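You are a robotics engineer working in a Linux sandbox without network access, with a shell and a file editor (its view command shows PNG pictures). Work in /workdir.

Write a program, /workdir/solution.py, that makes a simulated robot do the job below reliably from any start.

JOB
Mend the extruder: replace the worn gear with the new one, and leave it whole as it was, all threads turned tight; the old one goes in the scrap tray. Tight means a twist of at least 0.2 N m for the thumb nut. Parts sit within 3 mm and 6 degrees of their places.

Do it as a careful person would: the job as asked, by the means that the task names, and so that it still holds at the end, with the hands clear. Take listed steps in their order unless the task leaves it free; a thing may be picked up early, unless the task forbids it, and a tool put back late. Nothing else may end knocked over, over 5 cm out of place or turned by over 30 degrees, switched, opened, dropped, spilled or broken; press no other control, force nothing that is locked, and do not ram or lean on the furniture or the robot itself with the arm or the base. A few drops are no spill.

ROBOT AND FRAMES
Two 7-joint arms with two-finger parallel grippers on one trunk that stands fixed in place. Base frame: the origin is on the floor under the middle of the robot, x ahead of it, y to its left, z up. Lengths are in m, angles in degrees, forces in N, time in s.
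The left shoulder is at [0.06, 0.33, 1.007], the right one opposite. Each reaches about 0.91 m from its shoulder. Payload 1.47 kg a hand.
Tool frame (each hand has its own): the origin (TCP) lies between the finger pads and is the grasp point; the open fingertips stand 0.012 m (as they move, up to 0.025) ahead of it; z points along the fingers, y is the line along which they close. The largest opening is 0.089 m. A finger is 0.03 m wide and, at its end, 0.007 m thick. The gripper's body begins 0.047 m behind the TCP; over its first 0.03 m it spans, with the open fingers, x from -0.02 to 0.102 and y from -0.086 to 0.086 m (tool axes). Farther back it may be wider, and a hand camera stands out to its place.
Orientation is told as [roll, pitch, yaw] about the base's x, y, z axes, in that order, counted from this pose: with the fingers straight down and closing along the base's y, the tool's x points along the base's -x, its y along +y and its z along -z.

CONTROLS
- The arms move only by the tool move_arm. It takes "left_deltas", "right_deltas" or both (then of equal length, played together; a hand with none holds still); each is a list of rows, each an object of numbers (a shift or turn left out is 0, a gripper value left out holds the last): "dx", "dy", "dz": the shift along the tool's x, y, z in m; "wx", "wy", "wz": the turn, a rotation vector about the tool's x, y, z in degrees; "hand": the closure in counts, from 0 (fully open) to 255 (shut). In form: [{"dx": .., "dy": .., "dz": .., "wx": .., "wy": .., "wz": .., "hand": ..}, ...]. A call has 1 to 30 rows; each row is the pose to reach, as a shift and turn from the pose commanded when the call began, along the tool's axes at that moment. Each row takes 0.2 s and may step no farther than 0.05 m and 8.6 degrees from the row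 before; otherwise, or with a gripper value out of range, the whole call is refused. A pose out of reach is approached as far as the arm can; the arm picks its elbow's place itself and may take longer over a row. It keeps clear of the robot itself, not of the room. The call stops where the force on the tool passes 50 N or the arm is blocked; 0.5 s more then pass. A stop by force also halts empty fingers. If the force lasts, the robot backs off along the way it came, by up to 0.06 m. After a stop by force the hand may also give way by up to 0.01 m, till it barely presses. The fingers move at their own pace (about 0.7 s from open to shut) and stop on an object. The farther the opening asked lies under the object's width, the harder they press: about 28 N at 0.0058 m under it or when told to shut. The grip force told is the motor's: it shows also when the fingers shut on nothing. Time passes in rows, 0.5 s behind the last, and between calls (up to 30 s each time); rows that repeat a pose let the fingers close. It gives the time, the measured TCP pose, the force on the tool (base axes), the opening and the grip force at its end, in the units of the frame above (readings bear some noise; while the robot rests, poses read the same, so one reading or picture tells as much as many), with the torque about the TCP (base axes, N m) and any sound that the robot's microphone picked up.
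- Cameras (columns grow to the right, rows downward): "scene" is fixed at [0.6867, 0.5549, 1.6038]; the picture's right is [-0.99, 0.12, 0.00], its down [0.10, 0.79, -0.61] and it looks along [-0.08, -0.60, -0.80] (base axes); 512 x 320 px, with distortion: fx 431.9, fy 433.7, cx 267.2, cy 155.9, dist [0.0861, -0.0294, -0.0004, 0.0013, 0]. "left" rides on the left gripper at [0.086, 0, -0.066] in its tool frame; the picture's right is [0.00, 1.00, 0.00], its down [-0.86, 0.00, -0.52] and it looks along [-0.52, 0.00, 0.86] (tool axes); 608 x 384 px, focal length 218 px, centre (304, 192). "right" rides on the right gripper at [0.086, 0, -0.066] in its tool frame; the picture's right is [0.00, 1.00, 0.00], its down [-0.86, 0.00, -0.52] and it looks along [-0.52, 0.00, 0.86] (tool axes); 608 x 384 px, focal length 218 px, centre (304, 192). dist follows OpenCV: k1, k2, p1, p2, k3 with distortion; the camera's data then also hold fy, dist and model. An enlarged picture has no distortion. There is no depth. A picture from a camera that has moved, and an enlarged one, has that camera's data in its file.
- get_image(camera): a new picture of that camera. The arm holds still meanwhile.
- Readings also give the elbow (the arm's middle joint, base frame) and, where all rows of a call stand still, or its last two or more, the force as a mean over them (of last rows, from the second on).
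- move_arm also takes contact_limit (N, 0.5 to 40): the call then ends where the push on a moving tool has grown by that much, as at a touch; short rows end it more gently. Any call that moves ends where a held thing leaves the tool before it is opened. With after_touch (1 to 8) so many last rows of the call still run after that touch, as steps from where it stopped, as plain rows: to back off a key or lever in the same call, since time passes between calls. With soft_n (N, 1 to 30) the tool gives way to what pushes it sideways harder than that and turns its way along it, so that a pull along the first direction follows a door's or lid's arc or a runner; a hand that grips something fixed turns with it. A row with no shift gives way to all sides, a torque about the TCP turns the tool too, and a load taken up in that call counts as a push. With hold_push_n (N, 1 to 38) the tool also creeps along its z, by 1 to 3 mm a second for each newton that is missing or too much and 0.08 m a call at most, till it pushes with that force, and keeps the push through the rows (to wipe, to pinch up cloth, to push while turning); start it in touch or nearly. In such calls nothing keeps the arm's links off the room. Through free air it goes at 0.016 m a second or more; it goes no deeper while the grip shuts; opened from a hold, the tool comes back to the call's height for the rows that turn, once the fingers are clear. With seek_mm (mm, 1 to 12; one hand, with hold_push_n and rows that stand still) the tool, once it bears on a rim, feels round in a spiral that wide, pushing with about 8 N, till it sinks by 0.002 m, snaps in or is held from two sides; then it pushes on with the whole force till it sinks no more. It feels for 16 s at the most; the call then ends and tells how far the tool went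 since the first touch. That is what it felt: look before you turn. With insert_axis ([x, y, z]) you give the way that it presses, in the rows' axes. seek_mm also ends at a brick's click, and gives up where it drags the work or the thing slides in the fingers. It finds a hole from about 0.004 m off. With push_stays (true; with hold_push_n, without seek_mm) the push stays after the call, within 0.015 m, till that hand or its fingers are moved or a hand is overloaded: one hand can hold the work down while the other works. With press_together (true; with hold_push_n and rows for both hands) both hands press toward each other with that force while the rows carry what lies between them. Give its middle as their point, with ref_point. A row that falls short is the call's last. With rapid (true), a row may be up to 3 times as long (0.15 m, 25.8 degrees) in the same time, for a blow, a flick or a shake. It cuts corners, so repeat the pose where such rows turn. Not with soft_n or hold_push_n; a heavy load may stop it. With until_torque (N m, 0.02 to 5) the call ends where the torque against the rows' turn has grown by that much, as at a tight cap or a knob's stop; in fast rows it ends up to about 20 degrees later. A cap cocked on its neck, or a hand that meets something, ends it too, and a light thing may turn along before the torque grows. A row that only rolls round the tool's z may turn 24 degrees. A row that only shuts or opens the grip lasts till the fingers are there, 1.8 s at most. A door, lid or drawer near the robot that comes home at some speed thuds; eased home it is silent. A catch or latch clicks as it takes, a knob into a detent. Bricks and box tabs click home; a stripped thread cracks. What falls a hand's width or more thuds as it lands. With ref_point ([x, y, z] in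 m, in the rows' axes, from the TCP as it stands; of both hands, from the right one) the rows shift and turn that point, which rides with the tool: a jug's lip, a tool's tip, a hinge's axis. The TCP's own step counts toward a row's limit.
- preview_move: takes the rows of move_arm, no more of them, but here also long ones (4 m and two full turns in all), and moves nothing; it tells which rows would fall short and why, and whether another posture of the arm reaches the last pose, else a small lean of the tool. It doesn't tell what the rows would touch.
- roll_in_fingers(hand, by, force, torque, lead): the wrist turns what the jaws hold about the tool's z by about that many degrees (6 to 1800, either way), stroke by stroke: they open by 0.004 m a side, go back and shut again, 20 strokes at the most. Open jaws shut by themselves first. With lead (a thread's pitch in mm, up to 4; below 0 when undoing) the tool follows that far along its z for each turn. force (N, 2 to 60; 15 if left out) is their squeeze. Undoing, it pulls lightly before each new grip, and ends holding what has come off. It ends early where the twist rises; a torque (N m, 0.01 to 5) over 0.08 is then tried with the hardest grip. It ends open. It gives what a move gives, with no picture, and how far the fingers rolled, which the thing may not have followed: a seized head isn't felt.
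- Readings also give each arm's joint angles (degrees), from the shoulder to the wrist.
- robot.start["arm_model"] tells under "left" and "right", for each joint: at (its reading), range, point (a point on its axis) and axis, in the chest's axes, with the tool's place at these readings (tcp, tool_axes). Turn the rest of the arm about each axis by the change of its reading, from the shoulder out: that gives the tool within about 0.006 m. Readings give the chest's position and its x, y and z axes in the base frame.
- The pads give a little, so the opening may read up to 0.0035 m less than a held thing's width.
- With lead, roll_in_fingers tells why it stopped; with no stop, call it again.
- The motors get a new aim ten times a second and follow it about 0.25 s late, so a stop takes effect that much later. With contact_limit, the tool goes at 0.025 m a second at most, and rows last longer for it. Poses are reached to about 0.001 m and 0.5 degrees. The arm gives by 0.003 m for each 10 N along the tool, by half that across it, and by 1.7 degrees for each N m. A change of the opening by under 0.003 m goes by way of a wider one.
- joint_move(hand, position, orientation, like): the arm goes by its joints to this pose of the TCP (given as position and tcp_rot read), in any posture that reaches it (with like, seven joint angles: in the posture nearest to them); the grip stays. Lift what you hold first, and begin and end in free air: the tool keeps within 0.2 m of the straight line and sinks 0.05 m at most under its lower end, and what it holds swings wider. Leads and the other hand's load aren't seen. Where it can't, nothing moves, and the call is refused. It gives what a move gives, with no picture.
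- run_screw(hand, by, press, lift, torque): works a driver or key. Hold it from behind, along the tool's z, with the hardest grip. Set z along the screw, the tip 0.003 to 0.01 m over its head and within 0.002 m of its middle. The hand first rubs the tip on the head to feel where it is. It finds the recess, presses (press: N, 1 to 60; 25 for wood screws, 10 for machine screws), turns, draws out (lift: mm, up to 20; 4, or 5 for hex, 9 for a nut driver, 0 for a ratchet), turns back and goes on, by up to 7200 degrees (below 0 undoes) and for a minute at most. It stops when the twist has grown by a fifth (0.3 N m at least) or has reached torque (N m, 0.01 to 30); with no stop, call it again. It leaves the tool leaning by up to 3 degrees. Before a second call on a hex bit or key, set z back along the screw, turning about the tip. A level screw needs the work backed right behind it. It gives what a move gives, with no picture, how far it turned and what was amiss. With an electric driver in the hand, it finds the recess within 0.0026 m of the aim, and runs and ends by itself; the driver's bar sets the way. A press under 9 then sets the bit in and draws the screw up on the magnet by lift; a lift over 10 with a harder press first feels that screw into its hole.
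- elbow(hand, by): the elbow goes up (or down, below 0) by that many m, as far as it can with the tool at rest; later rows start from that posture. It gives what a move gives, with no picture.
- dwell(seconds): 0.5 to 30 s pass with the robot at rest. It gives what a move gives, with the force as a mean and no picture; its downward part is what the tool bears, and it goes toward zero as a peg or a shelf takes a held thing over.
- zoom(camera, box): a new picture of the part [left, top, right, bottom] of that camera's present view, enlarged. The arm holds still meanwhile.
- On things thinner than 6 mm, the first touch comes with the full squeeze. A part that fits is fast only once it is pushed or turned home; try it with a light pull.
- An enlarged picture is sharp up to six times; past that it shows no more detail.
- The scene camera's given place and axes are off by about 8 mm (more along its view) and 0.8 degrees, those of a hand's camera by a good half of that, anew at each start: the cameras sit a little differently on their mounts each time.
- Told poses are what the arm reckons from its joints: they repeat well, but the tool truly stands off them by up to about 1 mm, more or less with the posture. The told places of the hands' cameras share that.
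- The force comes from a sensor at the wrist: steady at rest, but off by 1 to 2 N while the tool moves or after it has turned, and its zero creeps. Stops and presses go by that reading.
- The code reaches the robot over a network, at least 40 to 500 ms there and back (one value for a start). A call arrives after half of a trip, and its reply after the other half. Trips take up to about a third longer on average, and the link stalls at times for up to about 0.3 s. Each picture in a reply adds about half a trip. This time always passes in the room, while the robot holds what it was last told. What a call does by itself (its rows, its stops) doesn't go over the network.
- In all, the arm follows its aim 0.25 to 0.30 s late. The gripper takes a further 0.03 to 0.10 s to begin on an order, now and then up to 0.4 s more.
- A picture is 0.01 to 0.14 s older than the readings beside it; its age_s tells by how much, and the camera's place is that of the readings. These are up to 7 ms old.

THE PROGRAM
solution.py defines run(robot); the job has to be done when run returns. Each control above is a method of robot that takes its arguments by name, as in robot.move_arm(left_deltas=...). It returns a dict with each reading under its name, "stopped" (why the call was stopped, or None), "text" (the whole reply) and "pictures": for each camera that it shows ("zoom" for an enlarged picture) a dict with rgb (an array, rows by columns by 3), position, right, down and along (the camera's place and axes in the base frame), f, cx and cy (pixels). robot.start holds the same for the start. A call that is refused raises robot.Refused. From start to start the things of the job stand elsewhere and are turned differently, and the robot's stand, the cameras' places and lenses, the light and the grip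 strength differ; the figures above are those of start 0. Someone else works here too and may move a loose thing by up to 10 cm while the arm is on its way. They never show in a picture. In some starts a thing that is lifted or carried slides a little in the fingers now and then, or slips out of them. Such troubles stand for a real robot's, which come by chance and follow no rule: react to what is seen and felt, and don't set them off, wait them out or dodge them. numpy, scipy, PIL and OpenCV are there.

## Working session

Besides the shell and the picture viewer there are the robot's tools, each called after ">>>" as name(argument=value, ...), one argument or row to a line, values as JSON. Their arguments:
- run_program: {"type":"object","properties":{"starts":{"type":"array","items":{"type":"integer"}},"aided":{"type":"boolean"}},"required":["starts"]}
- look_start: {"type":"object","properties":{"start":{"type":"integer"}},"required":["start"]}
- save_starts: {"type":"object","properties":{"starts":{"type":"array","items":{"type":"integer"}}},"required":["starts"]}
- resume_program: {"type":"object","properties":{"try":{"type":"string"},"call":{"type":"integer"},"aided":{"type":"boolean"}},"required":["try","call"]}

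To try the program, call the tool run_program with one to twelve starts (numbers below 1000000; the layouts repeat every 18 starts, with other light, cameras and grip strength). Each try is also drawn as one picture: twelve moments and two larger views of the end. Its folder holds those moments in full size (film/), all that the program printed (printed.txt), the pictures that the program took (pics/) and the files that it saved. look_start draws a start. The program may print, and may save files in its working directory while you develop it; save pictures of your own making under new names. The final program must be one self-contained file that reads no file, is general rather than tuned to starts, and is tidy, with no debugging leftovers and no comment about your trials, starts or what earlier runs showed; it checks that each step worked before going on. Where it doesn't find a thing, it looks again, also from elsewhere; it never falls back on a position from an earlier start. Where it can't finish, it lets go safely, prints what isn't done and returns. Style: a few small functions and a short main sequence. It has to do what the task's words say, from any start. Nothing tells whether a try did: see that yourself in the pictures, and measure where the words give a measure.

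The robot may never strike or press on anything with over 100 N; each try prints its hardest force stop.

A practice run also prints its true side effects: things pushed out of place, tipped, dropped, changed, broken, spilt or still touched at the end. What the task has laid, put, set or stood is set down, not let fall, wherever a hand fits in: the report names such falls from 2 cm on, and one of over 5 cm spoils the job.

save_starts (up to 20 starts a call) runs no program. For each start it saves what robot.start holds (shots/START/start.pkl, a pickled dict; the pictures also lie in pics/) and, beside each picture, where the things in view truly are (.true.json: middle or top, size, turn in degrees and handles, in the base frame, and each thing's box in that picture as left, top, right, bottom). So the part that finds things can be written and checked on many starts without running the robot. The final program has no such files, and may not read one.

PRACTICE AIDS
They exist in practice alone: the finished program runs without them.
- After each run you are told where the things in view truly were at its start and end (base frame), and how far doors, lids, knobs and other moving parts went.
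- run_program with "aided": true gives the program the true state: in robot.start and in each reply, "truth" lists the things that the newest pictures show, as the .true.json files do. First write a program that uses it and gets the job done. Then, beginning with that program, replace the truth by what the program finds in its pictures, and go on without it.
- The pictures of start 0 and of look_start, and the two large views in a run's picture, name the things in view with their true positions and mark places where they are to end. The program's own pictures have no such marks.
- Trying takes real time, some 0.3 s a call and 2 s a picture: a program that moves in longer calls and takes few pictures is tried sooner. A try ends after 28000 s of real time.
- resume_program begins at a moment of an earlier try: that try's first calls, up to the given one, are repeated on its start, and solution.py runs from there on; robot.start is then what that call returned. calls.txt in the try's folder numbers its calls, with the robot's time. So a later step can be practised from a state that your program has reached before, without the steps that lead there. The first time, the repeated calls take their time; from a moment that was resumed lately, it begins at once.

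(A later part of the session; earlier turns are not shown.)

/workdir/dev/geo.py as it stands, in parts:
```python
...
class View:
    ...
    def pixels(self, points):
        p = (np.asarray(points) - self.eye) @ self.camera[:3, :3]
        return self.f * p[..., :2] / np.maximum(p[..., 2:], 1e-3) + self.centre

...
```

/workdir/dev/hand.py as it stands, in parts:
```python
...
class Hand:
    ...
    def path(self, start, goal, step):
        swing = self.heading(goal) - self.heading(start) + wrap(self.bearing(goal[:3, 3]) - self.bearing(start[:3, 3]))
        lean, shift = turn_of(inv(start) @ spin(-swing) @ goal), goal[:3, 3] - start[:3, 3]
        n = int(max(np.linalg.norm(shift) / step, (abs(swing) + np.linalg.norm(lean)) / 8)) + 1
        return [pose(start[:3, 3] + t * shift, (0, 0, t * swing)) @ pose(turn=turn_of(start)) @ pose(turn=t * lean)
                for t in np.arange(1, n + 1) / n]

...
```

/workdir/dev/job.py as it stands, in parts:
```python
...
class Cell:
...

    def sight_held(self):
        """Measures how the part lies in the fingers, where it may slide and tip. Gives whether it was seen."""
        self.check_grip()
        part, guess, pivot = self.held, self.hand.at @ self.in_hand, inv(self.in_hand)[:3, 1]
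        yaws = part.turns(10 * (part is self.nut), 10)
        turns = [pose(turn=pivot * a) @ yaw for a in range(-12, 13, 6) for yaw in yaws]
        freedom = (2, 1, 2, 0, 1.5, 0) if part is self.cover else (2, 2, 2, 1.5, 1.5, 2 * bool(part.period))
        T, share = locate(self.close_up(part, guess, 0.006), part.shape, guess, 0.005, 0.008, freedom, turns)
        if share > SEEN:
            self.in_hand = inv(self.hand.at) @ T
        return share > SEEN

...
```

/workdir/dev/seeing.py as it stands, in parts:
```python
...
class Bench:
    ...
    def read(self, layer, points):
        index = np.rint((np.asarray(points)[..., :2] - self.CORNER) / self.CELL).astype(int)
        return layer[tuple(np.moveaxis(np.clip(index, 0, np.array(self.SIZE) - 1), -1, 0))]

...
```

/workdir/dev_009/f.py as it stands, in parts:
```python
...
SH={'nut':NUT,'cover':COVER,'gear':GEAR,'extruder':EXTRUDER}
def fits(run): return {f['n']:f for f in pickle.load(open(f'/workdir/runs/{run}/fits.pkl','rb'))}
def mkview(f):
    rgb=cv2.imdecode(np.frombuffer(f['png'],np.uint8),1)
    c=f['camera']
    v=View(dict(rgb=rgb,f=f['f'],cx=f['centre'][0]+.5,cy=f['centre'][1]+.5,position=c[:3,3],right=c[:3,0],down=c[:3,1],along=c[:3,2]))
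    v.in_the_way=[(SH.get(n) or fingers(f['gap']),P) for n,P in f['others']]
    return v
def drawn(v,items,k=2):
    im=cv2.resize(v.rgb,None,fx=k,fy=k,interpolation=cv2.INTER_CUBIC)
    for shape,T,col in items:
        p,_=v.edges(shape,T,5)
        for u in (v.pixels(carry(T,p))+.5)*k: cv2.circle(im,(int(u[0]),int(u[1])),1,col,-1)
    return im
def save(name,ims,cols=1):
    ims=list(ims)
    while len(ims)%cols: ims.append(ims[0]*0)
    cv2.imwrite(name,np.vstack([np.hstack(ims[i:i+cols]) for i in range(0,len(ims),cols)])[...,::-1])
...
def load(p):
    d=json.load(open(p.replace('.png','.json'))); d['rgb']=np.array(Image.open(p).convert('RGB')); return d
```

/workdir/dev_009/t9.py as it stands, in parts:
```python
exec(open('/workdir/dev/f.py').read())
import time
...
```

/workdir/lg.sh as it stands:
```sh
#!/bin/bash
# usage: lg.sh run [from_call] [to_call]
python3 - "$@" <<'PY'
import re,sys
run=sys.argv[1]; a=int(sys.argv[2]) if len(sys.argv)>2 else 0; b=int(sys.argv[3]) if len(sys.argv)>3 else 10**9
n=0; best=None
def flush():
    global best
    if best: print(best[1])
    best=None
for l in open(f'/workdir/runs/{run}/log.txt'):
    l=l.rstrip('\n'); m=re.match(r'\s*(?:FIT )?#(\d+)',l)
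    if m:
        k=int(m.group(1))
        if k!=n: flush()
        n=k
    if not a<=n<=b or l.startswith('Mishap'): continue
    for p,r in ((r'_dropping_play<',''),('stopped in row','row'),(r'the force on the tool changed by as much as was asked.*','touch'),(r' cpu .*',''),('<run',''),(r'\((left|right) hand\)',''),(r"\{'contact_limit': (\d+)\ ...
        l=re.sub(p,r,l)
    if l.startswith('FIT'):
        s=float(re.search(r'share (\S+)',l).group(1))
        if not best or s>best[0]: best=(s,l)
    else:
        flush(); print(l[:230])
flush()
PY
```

```bash
cd /workdir; for s in 12 2 4 5; do echo "== $s"; grep "^FIT" runs/010_start$s/log.txt | grep " gear sight<" | grep ", 9[0-9])" | sed 's/ moved.*intool/ it/; s/ cpu.*//; s/FIT //' | awk '{if($1!=p && ++n>4) exit; p=$1; print}' | cut -c1-160; done
```

```text
== 12
#198 gear sight<set_down<lay_aside share 0.31 at [355.7  98.5 746.8] yaw 153.9 lean 3.3 it [ 9.5  3.  55.7] true ([0.358, 0.103, 0.75], 149.0, 95)
#198 gear sight<set_down<lay_aside share 0.35 at [352.9  94.9 746. ] yaw -26.1 lean 179.2 it [ 6.   2.7 58.6] true ([0.358, 0.103, 0.75], 149.0, 95)
#198 gear sight<set_down<lay_aside share 0.81 at [359.2 104.2 750.7] yaw 146.5 lean 85.0 it [13.4  2.6 49. ] true ([0.358, 0.103, 0.75], 149.0, 95)
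#202 gear sight<hover<approach share 0.30 at [358.9 103.6 752.7] yaw 146.5 lean 0.3 it [-31.9  -0.4  46.7] true ([0.358, 0.103, 0.75], 149.0, 95)
#202 gear sight<hover<approach share 0.26 at [359.1 103.  762.7] yaw -33.5 lean 179.3 it [-24.5   0.2  40.1] true ([0.358, 0.103, 0.75], 149.0, 95)
#202 gear sight<hover<approach share 0.64 at [359.2 103.  747.1] yaw 145.6 lean 92.2 it [-36.5   0.2  50. ] true ([0.358, 0.103, 0.75], 149.0, 95)
#216 gear sight<hover<approach share 0.31 at [358.4 103.4 752.5] yaw -30.9 lean 0.1 it [-32.1   1.1  47.3] true ([0.358, 0.103, 0.75], 149.0, 95)
#216 gear sight<hover<approach share 0.31 at [358.1 102.9 740.3] yaw 149.2 lean 176.7 it [-41.9   1.1  54.7] true ([0.358, 0.103, 0.75], 149.0, 95)
#216 gear sight<hover<approach share 0.67 at [358.7 104.1 746.8] yaw -33.1 lean 90.4 it [-36.1   1.   51.6] true ([0.358, 0.103, 0.75], 149.0, 95)
#243 gear sight<hover<approach share 0.31 at [360.1 106.7 728.1] yaw -30.9 lean 0.9 it [-47.6   0.2  65.5] true ([0.358, 0.103, 0.75], 149.0, 95)
#243 gear sight<hover<approach share 0.31 at [358.1 102.9 751.3] yaw 149.1 lean 177.4 it [-32.6   0.7  47.2] true ([0.358, 0.103, 0.75], 149.0, 95)
#243 gear sight<hover<approach share 0.65 at [358.9 102.7 746.6] yaw -34.2 lean 92.1 it [-36.    1.5  50.5] true ([0.358, 0.103, 0.75], 149.0, 95)
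== 2
#206 gear sight<set_down<lay_aside share 0.24 at [602.8 197.2 743.9] yaw 50.8 lean 0.5 it [ 5.7  4.8 61. ] true ([0.611, 0.196, 0.75], 86.0, 95)
#206 gear sight<set_down<lay_aside share 0.39 at [603.2 198.6 743.3] yaw -129.2 lean 176.1 it [ 6.   3.4 61.4] true ([0.611, 0.196, 0.75], 86.0, 95)
#206 gear sight<set_down<lay_aside share 0.95 at [611.2 196.9 748.7] yaw 78.4 lean 95.3 it [10.4  3.2 52.7] true ([0.611, 0.196, 0.75], 86.0, 95)
#210 gear sight<hover<approach share 0.40 at [613.1 196.6 751.8] yaw 78.4 lean 0.5 it [ 7.  -0.3 57.5] true ([0.611, 0.196, 0.75], 86.0, 95)
#210 gear sight<hover<approach share 0.30 at [612.7 196.6 738.6] yaw -101.6 lean 177.8 it [ 6.6 -0.2 70.7] true ([0.611, 0.196, 0.75], 86.0, 95)
#210 gear sight<hover<approach share 0.80 at [611.  197.  748.8] yaw 77.1 lean 95.0 it [ 4.9 -0.3 60.6] true ([0.611, 0.196, 0.75], 86.0, 95)
#228 gear sight<set_down<lay_aside share 0.33 at [609.  197.4 732.8] yaw 76.8 lean 2.3 it [-34.9   2.5  57.7] true ([0.612, 0.196, 0.75], 92.0, 95)
#228 gear sight<set_down<lay_aside share 0.30 at [610.6 197.8 748.1] yaw -103.3 lean 179.9 it [-23.1   1.9  47.9] true ([0.612, 0.196, 0.75], 92.0, 95)
#228 gear sight<set_down<lay_aside share 0.58 at [611.  196.3 748.6] yaw -104.7 lean 90.4 it [-22.3   3.2  48.1] true ([0.612, 0.196, 0.75], 92.0, 95)
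#232 gear sight<hover<approach share 0.34 at [615.5 215.2 755.6] yaw -104.6 lean 3.5 it [28.5 -0.1 43.2] true ([0.612, 0.196, 0.75], 92.0, 95)
#232 gear sight<hover<approach share 0.30 at [611.6 202.4 750.1] yaw 75.3 lean 178.9 it [19.6 -0.2 54.6] true ([0.612, 0.196, 0.75], 92.0, 95)
#232 gear sight<hover<approach share 0.76 at [611.1 198.2 749.1] yaw -104.6 lean 94.7 it [16.4  0.5 57.6] true ([0.612, 0.196, 0.75], 92.0, 95)
== 4
#225 gear sight<hover<approach share 0.27 at [559.   -6.4 749. ] yaw -50.2 lean 1.4 it [14.  -1.  61.2] true ([0.556, -0.007, 0.75], 108.0, 95)
#225 gear sight<hover<approach share 0.28 at [569.4   3.4 740.9] yaw 129.8 lean 177.9 it [ 5.6 -1.1 75.3] true ([0.556, -0.007, 0.75], 108.0, 95)
#225 gear sight<hover<approach share 0.45 at [569.6   4.9 745.7] yaw -37.5 lean 89.7 it [ 2.2 -0.3 71.7] true ([0.556, -0.007, 0.75], 108.0, 95)
#236 gear sight<hover<approach share 0.30 at [551.2 -13.4 739.4] yaw -50.4 lean 0.5 it [-18.4   0.9  67.8] true ([0.556, -0.007, 0.75], 108.0, 95)
#236 gear sight<hover<approach share 0.30 at [554.8 -11.1 743.8] yaw 129.6 lean 177.3 it [-13.    1.7  64.9] true ([0.556, -0.007, 0.75], 108.0, 95)
#236 gear sight<hover<approach share 0.40 at [552.9 -14.2 753.2] yaw -41.1 lean 93.7 it [-13.1   2.7  54.9] true ([0.556, -0.007, 0.75], 108.0, 95)
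#263 gear sight<hover<approach share 0.26 at [559.1  -6.7 749. ] yaw -50.1 lean 2.8 it [16.8 -0.4 64.8] true ([0.556, -0.007, 0.75], 108.0, 95)
#263 gear sight<hover<approach share 0.32 at [570.7   4.3 745.1] yaw 129.9 lean 175.4 it [ 4.9 -0.6 76.1] true ([0.556, -0.007, 0.75], 108.0, 95)
#263 gear sight<hover<approach share 0.49 at [563.9  -2.  750.2] yaw -47.8 lean 87.1 it [10.4 -0.4 67.1] true ([0.556, -0.007, 0.75], 108.0, 95)
#274 gear sight<hover<approach share 0.30 at [558.7  -6.5 749.1] yaw -50.4 lean 1.1 it [13.2 -1.2 61. ] true ([0.556, -0.007, 0.75], 108.0, 95)
#274 gear sight<hover<approach share 0.29 at [569.9   3.9 740.5] yaw 129.6 lean 178.0 it [ 4.1 -1.5 76. ] true ([0.556, -0.007, 0.75], 108.0, 95)
#274 gear sight<hover<approach share 0.48 at [568.3   3.4 746.5] yaw -39.3 lean 91.7 it [ 2.5 -0.8 70.1] true ([0.556, -0.007, 0.75], 108.0, 95)
== 5
```

```bash
cd /workdir/dev; cat > ds.py <<'EOF'
exec(open('/workdir/dev/f.py').read())
import os
D=[]
for run in sorted(os.listdir('/workdir/runs')):
    if not run.startswith('01') or not os.path.exists(f'/workdir/runs/{run}/fits.pkl'): continue
    F=pickle.load(open(f'/workdir/runs/{run}/fits.pkl','rb'))
    seen={}
    for f in F:
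        if f['name'] in('nut','gear') and f['true'] and (f['who'].startswith('find') or (f['who'].startswith('sight<') and f['reach']>0.006)):
            f['run']=run; seen[f['n']]=f
    D+=seen.values()
pickle.dump(D,open('/tmp/ds.pkl','wb'))
from collections import Counter
print(len(D),Counter((f['name'],f['who'][:4],int(round(f['true'][2]/15)*15), bool(np.linalg.norm(f['guess'][:3,3]-f['true'][0])<0.025)) for f in D))
EOF
python3 ds.py
cat > v1.py <<'EOF'
exec(open('/workdir/dev/f.py').read())
D={(f['run'][9:],f['n']):f for f in pickle.load(open('/tmp/ds.pkl','rb'))}
ims=[]
for k in [('12',198),('12',202),('12',216),('2',228),('2',232),('4',225),('4',236),('0',146),('0',150),('0',131),('10',105),('10',133)]:
    f=D[k]; v=mkview(f); im=drawn(v,[(SH[f['name']],f['R'],(0,255,255))],1); cv2.putText(im,str(k)+' %.2f'%f['share'],(5,20),0,.7,(255,255,255),2); ims.append(cv2.resize(im,None,fx=.85,fy=.85,interpolation=cv2.INTER_AREA))
save('/tmp/a.png',ims,3)
EOF
python3 v1.py
```

```text
387 Counter({('gear', 'find', 0, False): 76, ('nut', 'sigh', 180, True): 50, ('nut', 'find', 90, False): 38, ('gear', 'sigh', 90, True): 38, ('gear', 'sigh', 0, True): 37, ('gear', 'find', 0, True): 28, ('gear', 'find', 90, True): 28, ('nut', 'sigh', 0, True): 20, ('gear', 'find', 90, False): 18, ('nut', 'sigh', 90, True): 15, ('nut', 'find', 0, False): 15, ('nut', 'find', 90, True): 8, ('nut', 'find', 180, True): 5, ('nut', 'find', 0, True): 3, ('nut', 'find', 180, False): 2, ('nut', 'sigh', 165, True): 2, ('nut', 'sigh', 90, False): 1, ('gear', 'find', 180, True): 1, ('gear', 'sigh', 180, True): 1, ('gear', 'sigh', 0, False): 1})
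```

View /tmp/a.png

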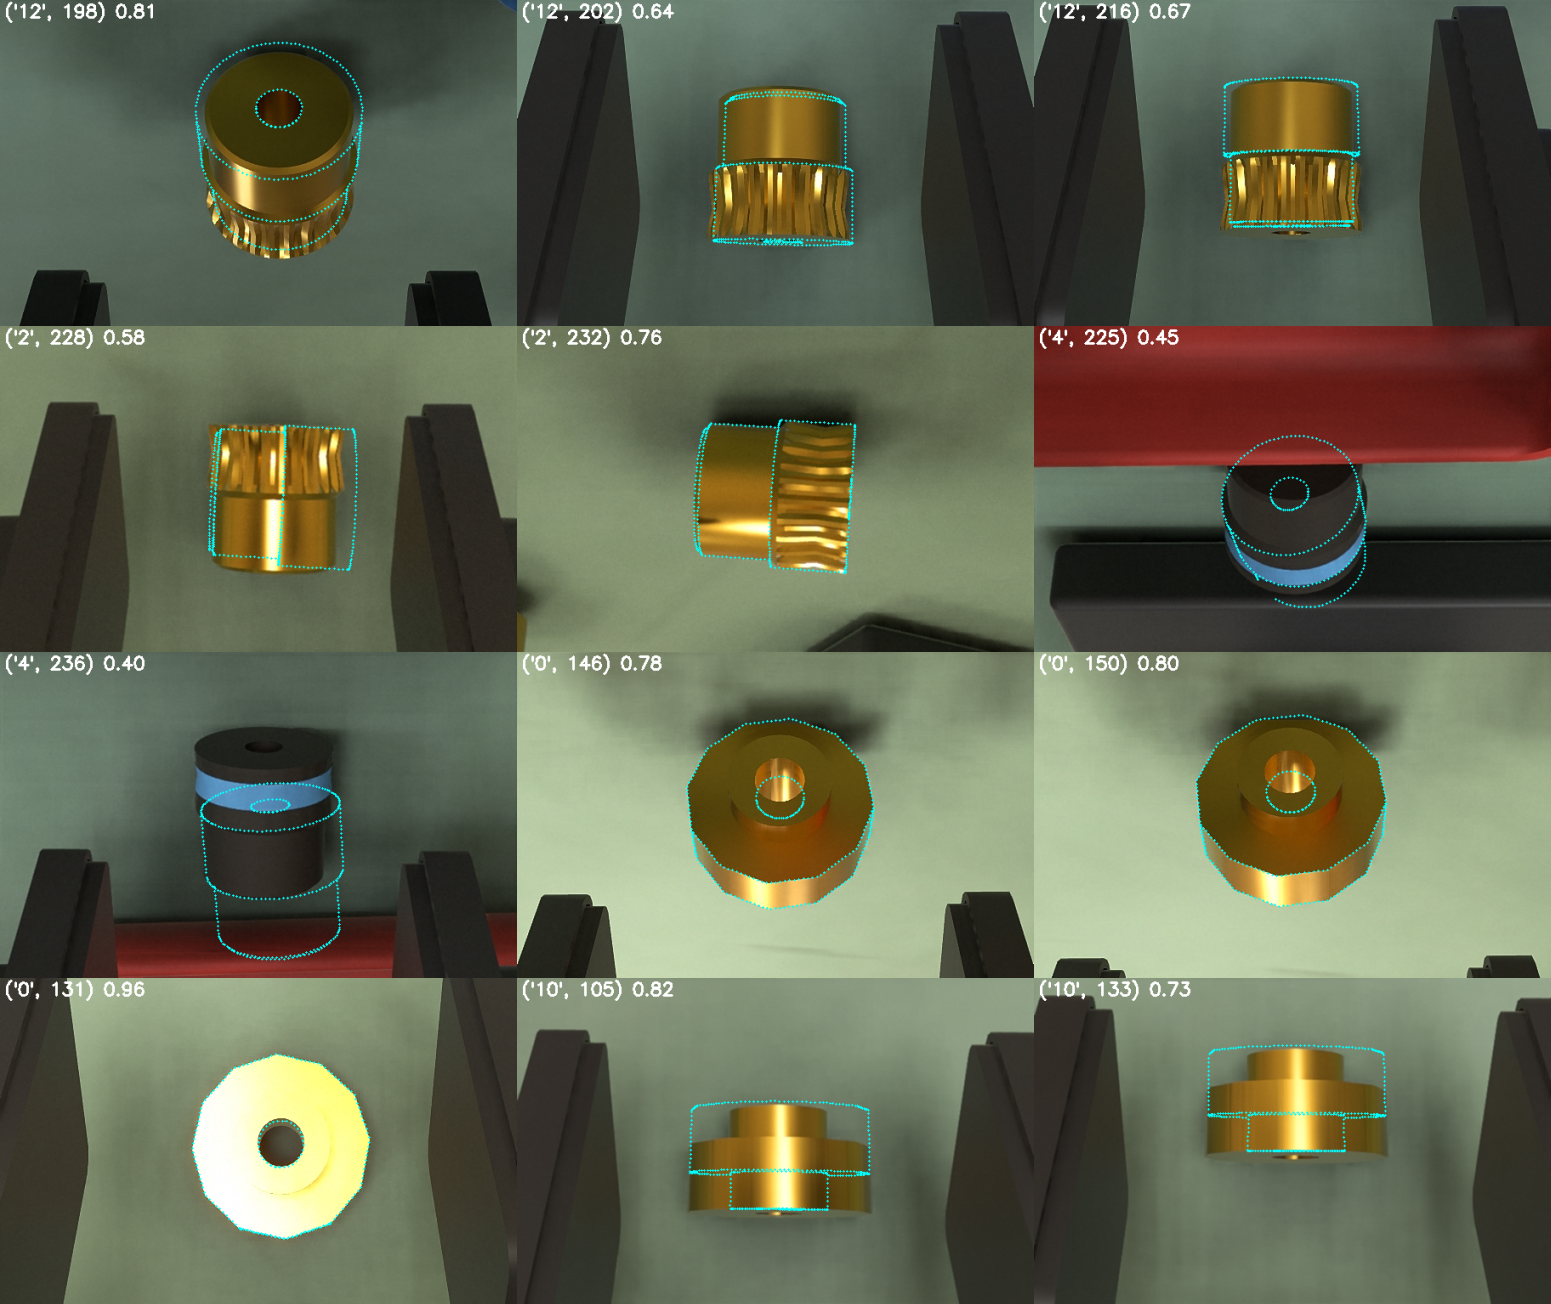

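```bash
cd /workdir/dev; cat > v1.py <<'EOF'
exec(open('/workdir/dev/f.py').read())
import os
ims=[]
for run in sorted(os.listdir('/workdir/runs')):
    if not run[:3] in('009','010') or not os.path.exists(f'/workdir/runs/{run}/fits.pkl'): continue
    F=[f for f in pickle.load(open(f'/workdir/runs/{run}/fits.pkl','rb')) if f['name']=='gear' and 'sight_held' in f['who'] and 'scrap' in f['who']]
    if F:
        f=F[-1]; v=mkview(f); u=v.pixels(f['R'][:3,3]).astype(int)
        im=np.pad(v.rgb,((200,200),(200,200),(0,0)))[u[1]+50:u[1]+350,u[0]+70:u[0]+330].copy()
        im=(255*(im/255)**.6).astype(np.uint8)
        cv2.putText(im,run,(5,20),0,.6,(255,255,255),2); ims.append(im)
save('/tmp/a.png',ims,6)
EOF
python3 v1.py
```

```text
(no output)
```

View /tmp/a.png

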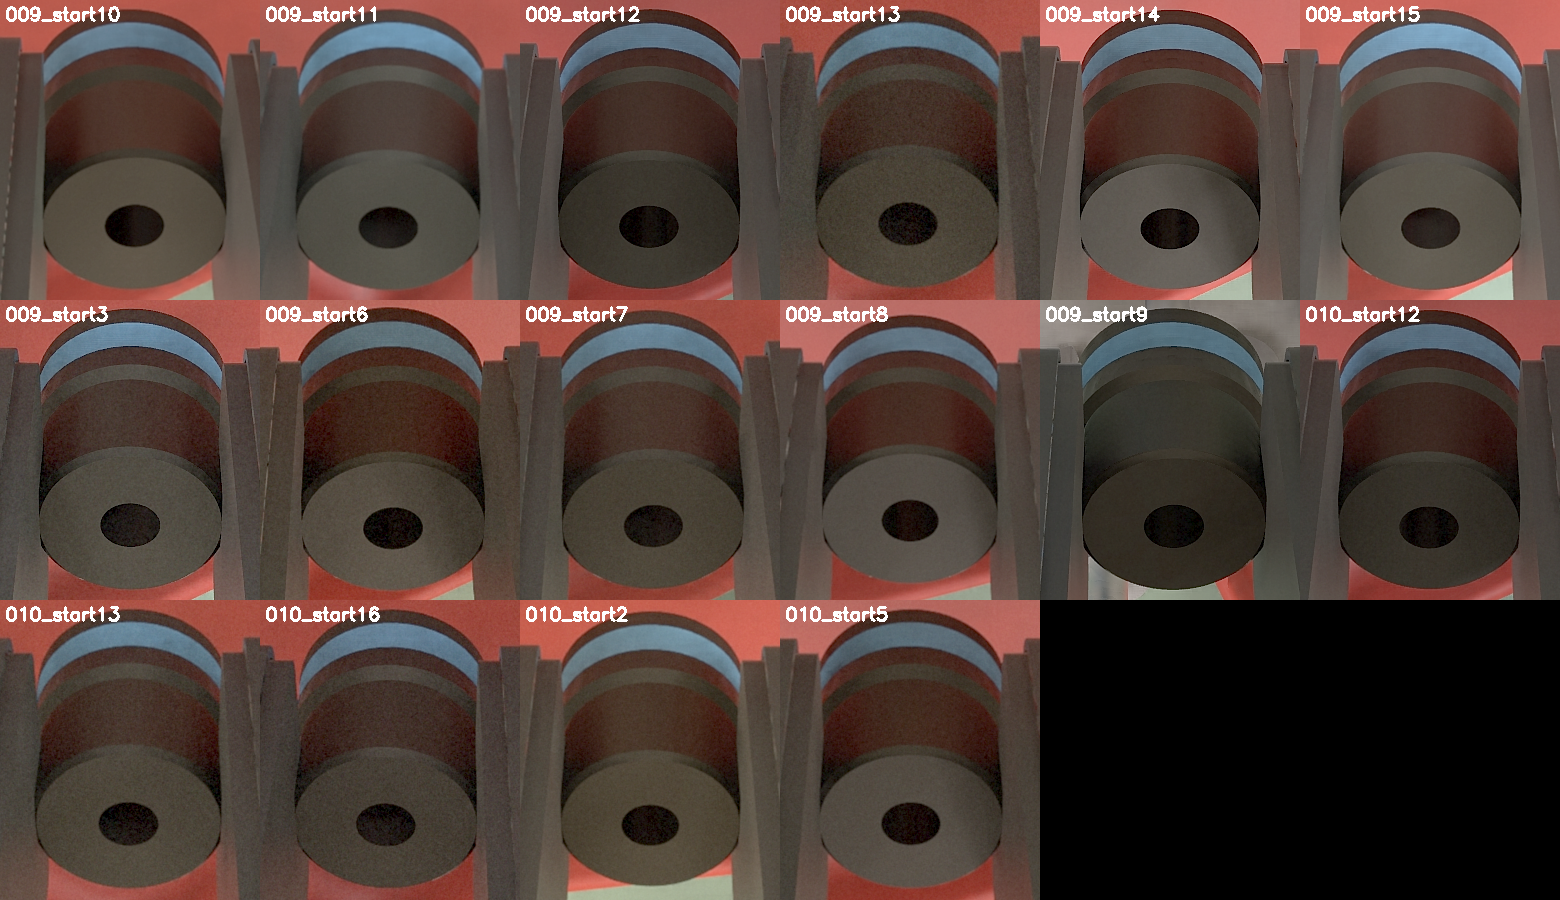

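```bash
cd /workdir; for s in 1 13 14 9; do echo "=== $s"; n=$(./lg.sh 010_start$s | awk '/^ #/{n=substr($1,2)} /fingers met/{print n; exit}'); ./lg.sh 010_start$s $((n-5)) $((n+14)) | grep -v "back_off" | cut -c1-200; done
```

```text
=== 1
FIT #85 nut find<take_off_nut<attempt share .93 at [706.7 193.1 746.8] yaw 179.0 lean 179.5 intool [-161.5 148. 241.9] true ([.706,.194,.747],179.0,180)
TEST found thumb nut [706.7 193.1 746.8] tilt 180 ([.706,.194,.747],179.0,180)
 #86 t160 travel<hover<approa n9 h142 p[700.3 186.1 890.3] r[.1,-29.9,49.0] F[.2,-.2,.3] Mz0.04 gap39.7
 #87 t164 feel<travel<hover n17 cl8 p[700.2 185.8 809.3] r[.2,-29.9,49.0] F[.0,.2,-.1] Mz-.02 gap39.7
FIT #88 nut sight<hover<approach share .94 at [706.9 193.4 746.1] yaw -1.1 lean 179.8 intool [22.2 .4 59. ] true ([.706,.194,.747],179.0,180)
 #89 t168 feel<approach<take n7 cl5 p[700.4 186.3 793.7] r[.1,-29.9,49.0] F[.1,-.1,-.2] Mz0.02 gap39.7 STOP row 7 : touch
TROUBLE the fingers met something at the thumb nut newg([.721,.015,.75],121.0,0) gear([.572,.022,.826],-135.0,0) thumb([.706,.194,.747],179.0,180) worn([.572,.023,.81],-135.0,0) extru([.571,.023,.788]
 #92 t173 travel<hover<approa n2 p[699.3 185.9 889.6] r[.1,-29.8,48.9] F[.0,.2,-.5] Mz0.0 gap51.5
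 #93 t175 travel<hover<approa n4 h142 p[705.8 193.5 890.7] r[-.1,-.4,49.0] F[.0,.1,.4] Mz-.02 gap39.7
 #94 t179 feel<travel<hover n17 cl8 p[706. 193.4 805.7] r[.0,-.3,49.1] F[-.1,.2,.0] Mz0.0 gap39.7
FIT #95 nut sight<hover<approach share .97 at [706.9 193.4 746.5] yaw 179.0 lean 179.8 intool [-.1 -.2 58.8] true ([.706,.194,.747],179.0,180)
 #96 t182 feel<approach<take n7 cl5 p[705.6 192.6 799. ] r[-.3,-.3,48.9] F[-.2,-.5,.3] Mz-.01 gap39.7 STOP row 5 : touch
TROUBLE the fingers met something at the thumb nut newg([.721,.015,.75],121.0,0) gear([.572,.022,.826],-135.0,0) thumb([.706,.194,.747],179.0,180) worn([.572,.023,.81],-135.0,0) extru([.571,.023,.788]
 #99 t188 travel<hover<approa n2 p[706.7 193.3 889.6] r[.2,-.2,48.9] F[.1,-.2,-.7] Mz0.0 gap51.5
 #100 t194 travel<hover<approa n24 h142 p[696.9 190.2 890.6] r[.0,45.7,-172.4] F[.3,.3,-.4] Mz-.03 gap39.7
 #101 t195 travel<hover<approa n2 h142 p[696.8 190.8 890.7] r[-.1,49.4,-160.9] F[.4,.2,-.4] Mz-.01 gap39.7
 #102 t199 feel<travel<hover n17 cl8 p[696.1 190.8 808.1] r[-.1,49.5,-161.0] F[.0,.4,.1] Mz-.04 gap39.7
FIT #103 nut sight<hover<approach share .98 at [706.9 193.6 742.6] yaw 179.5 lean 2.3 intool [-42.7 .7 50. ] true ([.706,.194,.747],179.0,180)
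=== 13
 #190 t373 travel<hover<approa n24 h65 p[471.6 12. 914.6] r[.0,22.4,173.5] F[.2,.2,.2] Mz-.02 gap66.0
 #191 t376 travel<hover<approa n8 h65 p[449.3 19.9 889. ] r[-.2,30.0,-130.3] F[.2,.3,.0] Mz-.02 gap66.0
 #192 t380 feel<travel<hover n17 cl8 p[449.2 19.9 805.6] r[-.3,30.0,-130.5] F[-.1,-.1,.2] Mz0.0 gap66.0
FIT #193 cover sight<hover<approach share .93 at [456.5 27.1 742.3] yaw 49.5 lean .3 intool [-23.8 1.5 58.8] true ([.456,.026,.744],-130.0,0)
 #194 t383 feel<approach<take n7 cl5 p[451. 20.7 785.4] r[-.3,30.0,-130.5] F[.0,-.1,.3] Mz0.0 gap66.0
 #195 t385 feel<approach<take n7 cl5 p[451.3 19.9 777.7] r[.4,29.9,-130.1] F[-.8,.3,1.7] Mz0.0 gap66.0 STOP row 6 : touch
TROUBLE the fingers met something at the cover newg([.537,-.013,.81],144.0,0) gear([.456,.026,.744],-130.0,0) thumb([.464,.083,.747],-144.0,0) worn([.46,-.13,.754],176.0,0) extru([.536,-.013,.788],-13
 #198 t391 travel<hover<approa n3 p[451.4 20.2 888.5] r[.2,29.9,-130.3] F[.2,.1,.1] Mz0.0 gap78.0
 #199 t392 travel<hover<approa n2 h65 p[452.9 21.6 889.1] r[-.5,20.2,-131.0] F[.0,.3,.3] Mz-.01 gap66.0
 #200 t396 feel<travel<hover n17 cl8 p[452. 22.6 803.9] r[-.6,20.3,-130.9] F[-.1,-.1,.2] Mz0.0 gap66.0
FIT #201 cover sight<hover<approach share .86 at [456.1 26.5 741.6] yaw 49.5 lean 1.4 intool [-17.6 1.2 59.6] true ([.456,.026,.744],-130.0,0)
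 #202 t400 feel<approach<take n7 cl5 p[451.9 21.7 784.4] r[-.6,20.3,-130.9] F[.2,-.4,.0] Mz0.03 gap66.0
 #203 t402 feel<approach<take n7 cl5 p[452.4 20.3 777.2] r[.0,20.1,-130.9] F[-1.3,-.4,2.2] Mz-.07 gap66.0 STOP row 6 : touch
TROUBLE the fingers met something at the cover newg([.537,-.013,.81],144.0,0) gear([.456,.026,.744],-130.0,0) thumb([.464,.083,.747],-144.0,0) worn([.46,-.13,.754],176.0,0) extru([.536,-.013,.788],-13
 #206 t407 travel<hover<approa n3 p[452. 21.9 887.9] r[-.4,19.9,-130.5] F[.1,-.1,-.1] Mz0.0 gap78.0
 #207 t409 travel<hover<approa n3 h65 p[455.3 26.6 888.2] r[-.5,.0,-130.2] F[.1,.2,.1] Mz-.01 gap66.0
 #208 t414 feel<travel<hover n18 cl8 p[454.7 26.5 800.7] r[-.5,.1,-130.2] F[.1,.3,-.2] Mz0.0 gap66.0
FIT #209 cover sight<hover<approach share .83 at [456.3 26.8 742.1] yaw 49.5 lean .3 intool [-.3 1.9 57.9] true ([.456,.026,.744],-130.0,0)
=== 14
 #148 t256 travel<hover<approa n24 h163 p[496.9 -116.4 927.7] r[.0,6.4,164.4] F[.1,.0,.4] Mz-.02 gap31.7
 #149 t260 travel<hover<approa n15 h163 p[472.8 -136.9 889.1] r[-.2,9.6,50.0] F[-.6,-.2,1.6] Mz0.01 gap31.7
 #150 t263 feel<travel<hover n15 cl8 p[472.8 -136.7 817. ] r[-.2,9.6,50.2] F[.0,-.1,-.1] Mz0.0 gap31.7
FIT #151 gear sight<hover<approach share .72 at [471. -141.1 750.8] yaw .0 lean .1 intool [-7.3 -. 66.2] true ([.471,-.139,.75],-124.0,0)
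 #152 t267 feel<approach<take n7 cl5 p[473.8 -137.2 796.4] r[-.2,9.6,50.2] F[.1,.0,.1] Mz0.0 gap31.7
 #153 t269 feel<approach<take n7 cl5 p[473.9 -136.9 780.8] r[-.2,9.6,50.2] F[.0,.2,.5] Mz0.0 gap31.7 STOP row 7 : touch
TROUBLE the fingers met something at the worn gear newg([.732,-.023,.75],-3.0,0) gear([.52,.061,.744],-124.0,0) thumb([.445,-.007,.747],-118.0,0) worn([.471,-.139,.75],-124.0,0) extru([.536,-.083,.788
 #156 t274 travel<overviews<fi n5 p[474.3 -136.9 990.2] r[-.2,9.5,50.2] F[.2,-.4,-.3] Mz-.01 gap43.5
 #157 t280 travel<overviews<fi n24 h0 p[513.5 -103.9 989.9] r[-.1,3.5,-127.1] F[.4,.1,-.8] Mz-.01 gap89.0
 #158 t283 travel<overviews<fi n15 h0 p[537.5 -83.1 989.7] r[-.1,.2,-12.7] F[-.7,.0,.9] Mz0.0 gap89.0
 #160 t286 travel<hover<approa n11 h163 p[470.9 -140.2 890.1] r[-.1,.0,-100.3] F[.3,.1,-.7] Mz-.01 gap32.3
 #161 t290 feel<travel<hover n15 cl8 p[470.8 -140.1 816.5] r[-.2,-.1,-100.2] F[-.1,-.2,.0] Mz-.01 gap32.3
FIT #162 gear sight<hover<approach share .78 at [469.1 -147.9 738.7] yaw 180.0 lean 179.4 intool [-7.3 . 78.5] true ([.471,-.139,.75],-124.0,0)
 #163 t294 feel<approach<take n8 cl5 p[472.6 -131.5 796.6] r[-.2,-20.0,-100.4] F[-.1,.0,-.5] Mz0.01 gap32.3
 #164 t296 feel<approach<take n7 cl5 p[472. -131.4 786.6] r[-.2,-19.9,-100.3] F[-.1,-.2,.1] Mz0.0 gap32.3 STOP row 5 : touch
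TROUBLE the fingers met something at the worn gear newg([.732,-.023,.75],-3.0,0) gear([.52,.061,.744],-124.0,0) thumb([.445,-.007,.747],-118.0,0) worn([.471,-.139,.75],-124.0,0) extru([.536,-.083,.788
 #167 t301 travel<overviews<fi n5 p[471.7 -130.6 989.5] r[-.3,-19.9,-100.3] F[.0,.0,-.3] Mz0.01 gap44.5
=== 9
 #281 t498 travel<approach<tak n2 p[523.9 -64.9 888.1] r[.1,49.7,-105.1] F[.0,-.3,.1] Mz0.01 gap32.0
 #282 t504 travel<approach<tak n24 p[523.4 -69.1 888.2] r[-.1,-8.2,123.8] F[.7,-.1,.7] Mz0.01 gap32.0
 #283 t506 travel<approach<tak n9 p[522.3 -70.5 888.4] r[-.1,-30.0,74.7] F[.8,-.2,.4] Mz0.06 gap32.0
 #284 t510 feel<travel<approac n15 cl8 p[522.5 -69.5 814.8] r[-.1,-30.0,74.9] F[.0,.0,.0] Mz0.01 gap32.0
 #285 t512 feel<approach<take n7 cl5 p[521.9 -70.4 795.3] r[-.1,-30.0,74.9] F[.0,-.1,-.1] Mz0.0 gap32.0
 #286 t514 feel<approach<take n7 cl5 p[522.8 -70.1 782.7] r[-.1,-30.0,74.9] F[-.3,.0,1.0] Mz-.01 gap32.0 STOP row 7 : touch
TROUBLE the fingers met something at the worn gear newg([.392,.019,.75],-80.0,0) gear([.528,.132,.744],-120.0,0) thumb([.443,.065,.747],-99.0,0) worn([.526,-.058,.764],-120.0,0) extru([.536,-.013,.788
 #289 t520 travel<overviews<fi n5 p[522. -69.4 988.1] r[-.2,-29.9,74.8] F[-.1,-.2,-.2] Mz-.01 gap43.9
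 #290 t525 travel<overviews<fi n24 h0 p[530.3 -34.7 988.9] r[-.1,-11.8,-113.6] F[-.2,.7,.3] Mz0.03 gap88.4
 #291 t529 travel<overviews<fi n15 h0 p[535.7 -13.4 989. ] r[.2,-.1,-6.3] F[.5,-.3,-.1] Mz0.01 gap88.4
 #293 t534 travel<hover<approa n19 h163 p[521.5 -74.1 889.3] r[.2,49.9,-104.5] F[-1.0,.2,-.1] Mz-.1 gap31.6
 #294 t538 feel<travel<hover n16 cl8 p[521.5 -73.9 811.3] r[.2,49.9,-104.8] F[.1,.1,.1] Mz0.01 gap31.6
FIT #295 gear sight<hover<approach share .89 at [526.3 -57.6 764.5] yaw -134.9 lean .3 intool [-25.6 -.4 43.4] true ([.526,-.058,.764],-120.0,0)
 #296 t542 travel<approach<tak n2 p[521. -74.1 889.6] r[.2,49.8,-104.8] F[-.1,.0,.0] Mz-.01 gap31.6
 #297 t544 travel<approach<tak n8 p[527.8 -65. 889.4] r[-.1,19.9,-75.0] F[.7,-.3,.2] Mz0.03 gap31.6
 #298 t548 feel<travel<approac n13 cl8 p[527.5 -65. 828.9] r[-.1,20.0,-75.0] F[-.1,.0,-.1] Mz0.0 gap31.6
 #299 t549 feel<approach<take n7 cl5 p[528. -65.3 826.9] r[.0,20.0,-75.1] F[-.6,-1.8,1.8] Mz-.03 gap31.6 STOP row 4 : touch
TROUBLE the fingers met something at the worn gear newg([.392,.019,.75],-80.0,0) gear([.528,.132,.744],-120.0,0) thumb([.443,.065,.747],-99.0,0) worn([.526,-.058,.764],-120.0,0) extru([.536,-.013,.788
```

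```bash
cd /workdir; ls runs/010_start1/film runs/010_start1/pics | head -30; ls runs/010_start1/pics | wc -l; cat sheet.py
```

```text
runs/010_start1/film:
00_0s.png
01_27s.png
02_46s.png
03_68s.png
04_86s.png
05_112s.png
06_134s.png
07_173s.png
08_207s.png
09_261s.png
10_313s.png
11_388s.png

runs/010_start1/pics:
000_left.json
000_left.png
000_right.json
000_right.png
000_scene.json
000_scene.png
005_zoom.json
005_zoom.png
007_left.json
007_left.png
008_zoom.json
008_zoom.png
009_left.json
009_left.png
012_left.json
80
import sys
from PIL import Image, ImageDraw
def sheet(files,out,cols=3,scale=1.0,labels=None):
    ims=[Image.open(f).convert('RGB') for f in files]
    w=int(max(i.width for i in ims)*scale);h=int(max(i.height for i in ims)*scale)
    rows=(len(ims)+cols-1)//cols
    S=Image.new('RGB',(w*cols,h*rows))
    for k,i in enumerate(ims):
        i=i.resize((int(i.width*scale),int(i.height*scale)),Image.LANCZOS)
        ImageDraw.Draw(i).text((3,3),labels[k] if labels else files[k][-40:],fill=(255,255,0))
        S.paste(i,((k%cols)*w,(k//cols)*h))
    S.save(out)
if __name__=='__main__':
    sheet(sys.argv[4:],sys.argv[1],int(sys.argv[2]),float(sys.argv[3]))
```

```bash
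cd /workdir; python3 sheet.py /tmp/a.png 3 0.85 runs/010_start1/pics/084_*.png runs/010_start1/film/07_*.png runs/010_start13/film/08* runs/010_start14/pics/159_*.png runs/010_start9/pics/292_*.png runs/010_start4/pics/223_*.png; python3 -c "
import json
for t in json.load(open('/workdir/shots/1/pics/000_scene.true.json')): print({k:v for k,v in t.items() if k!='box'})" 2>&1 | cut -c1-220
```

```text
Traceback (most recent call last):
  File "<string>", line 3, in <module>
    for t in json.load(open('/workdir/shots/1/pics/000_scene.true.json')): print({k:v for k,v in t.items() if k!='box'})
                                                                                                 ^^^^^^^
AttributeError: 'str' object has no attribute 'items'Traceback (most recent call last):
  File "/workdir/sheet.py", line 14, in <module>
    sheet(sys.argv[4:],sys.argv[1],int(sys.argv[2]),float(sys.argv[3]))
    ~~~~~^^^^^^^^^^^^^^^^^^^^^^^^^^^^^^^^^^^^^^^^^^^^^^^^^^^^^^^^^^^^^^
  File "/workdir/sheet.py", line 4, in sheet
    ims=[Image.open(f).convert('RGB') for f in files]
         ~~~~~~~~~~^^^
    fp = builtins.open(filename, "rb")
FileNotFoundError: [Errno 2] No such file or directory: 'runs/010_start1/pics/084_*.png'
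```

View /tmp/a.png

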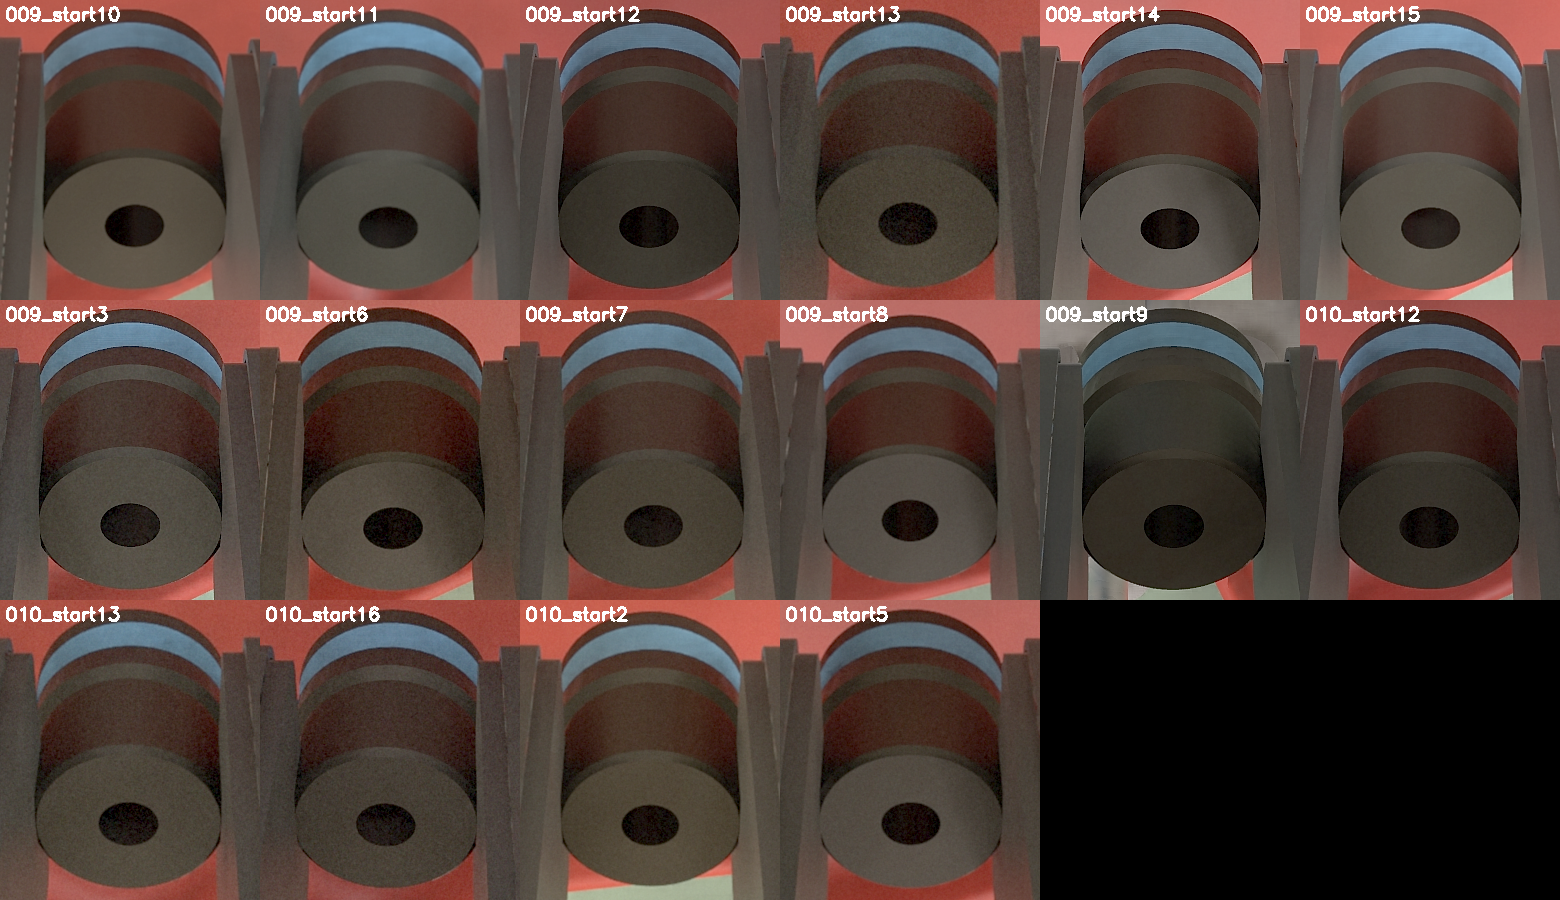

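```bash
cd /workdir/dev; ls ../runs/010_start1/pics | tail -12 | tr '\n' ' '; cat > v2.py <<'EOF'
exec(open('/workdir/dev/f.py').read())
ims=[]
for a in sys.argv[1:]:
    r,n=a.split(':'); f=fits(r)[int(n)]; v=mkview(f)
    v.rgb=(255*(v.rgb/255)**.7).astype(np.uint8)
    im=drawn(v,[(SH[f['name']],f['R'],(0,255,255))]+[(SH[n],P,(255,0,255)) for n,P in f['others'] if n in SH],1); cv2.putText(im,a+' %.2f'%f['share'],(5,20),0,.7,(255,255,255),2); ims.append(cv2.resize(im,None,fx=.8,fy=.8,interpolation=cv2.INTER_AREA))
save('/tmp/a.png',ims,3)
EOF
python3 v2.py 010_start1:85 010_start1:88 010_start13:193 010_start13:209 010_start14:151 010_start14:162 010_start9:295 && echo ok
```

```text
191_zoom.json 191_zoom.png 198_left.json 198_left.png 199_zoom.json 199_zoom.png 205_zoom.json 205_zoom.png 209_zoom.json 209_zoom.png 215_zoom.json 215_zoom.png ok
```

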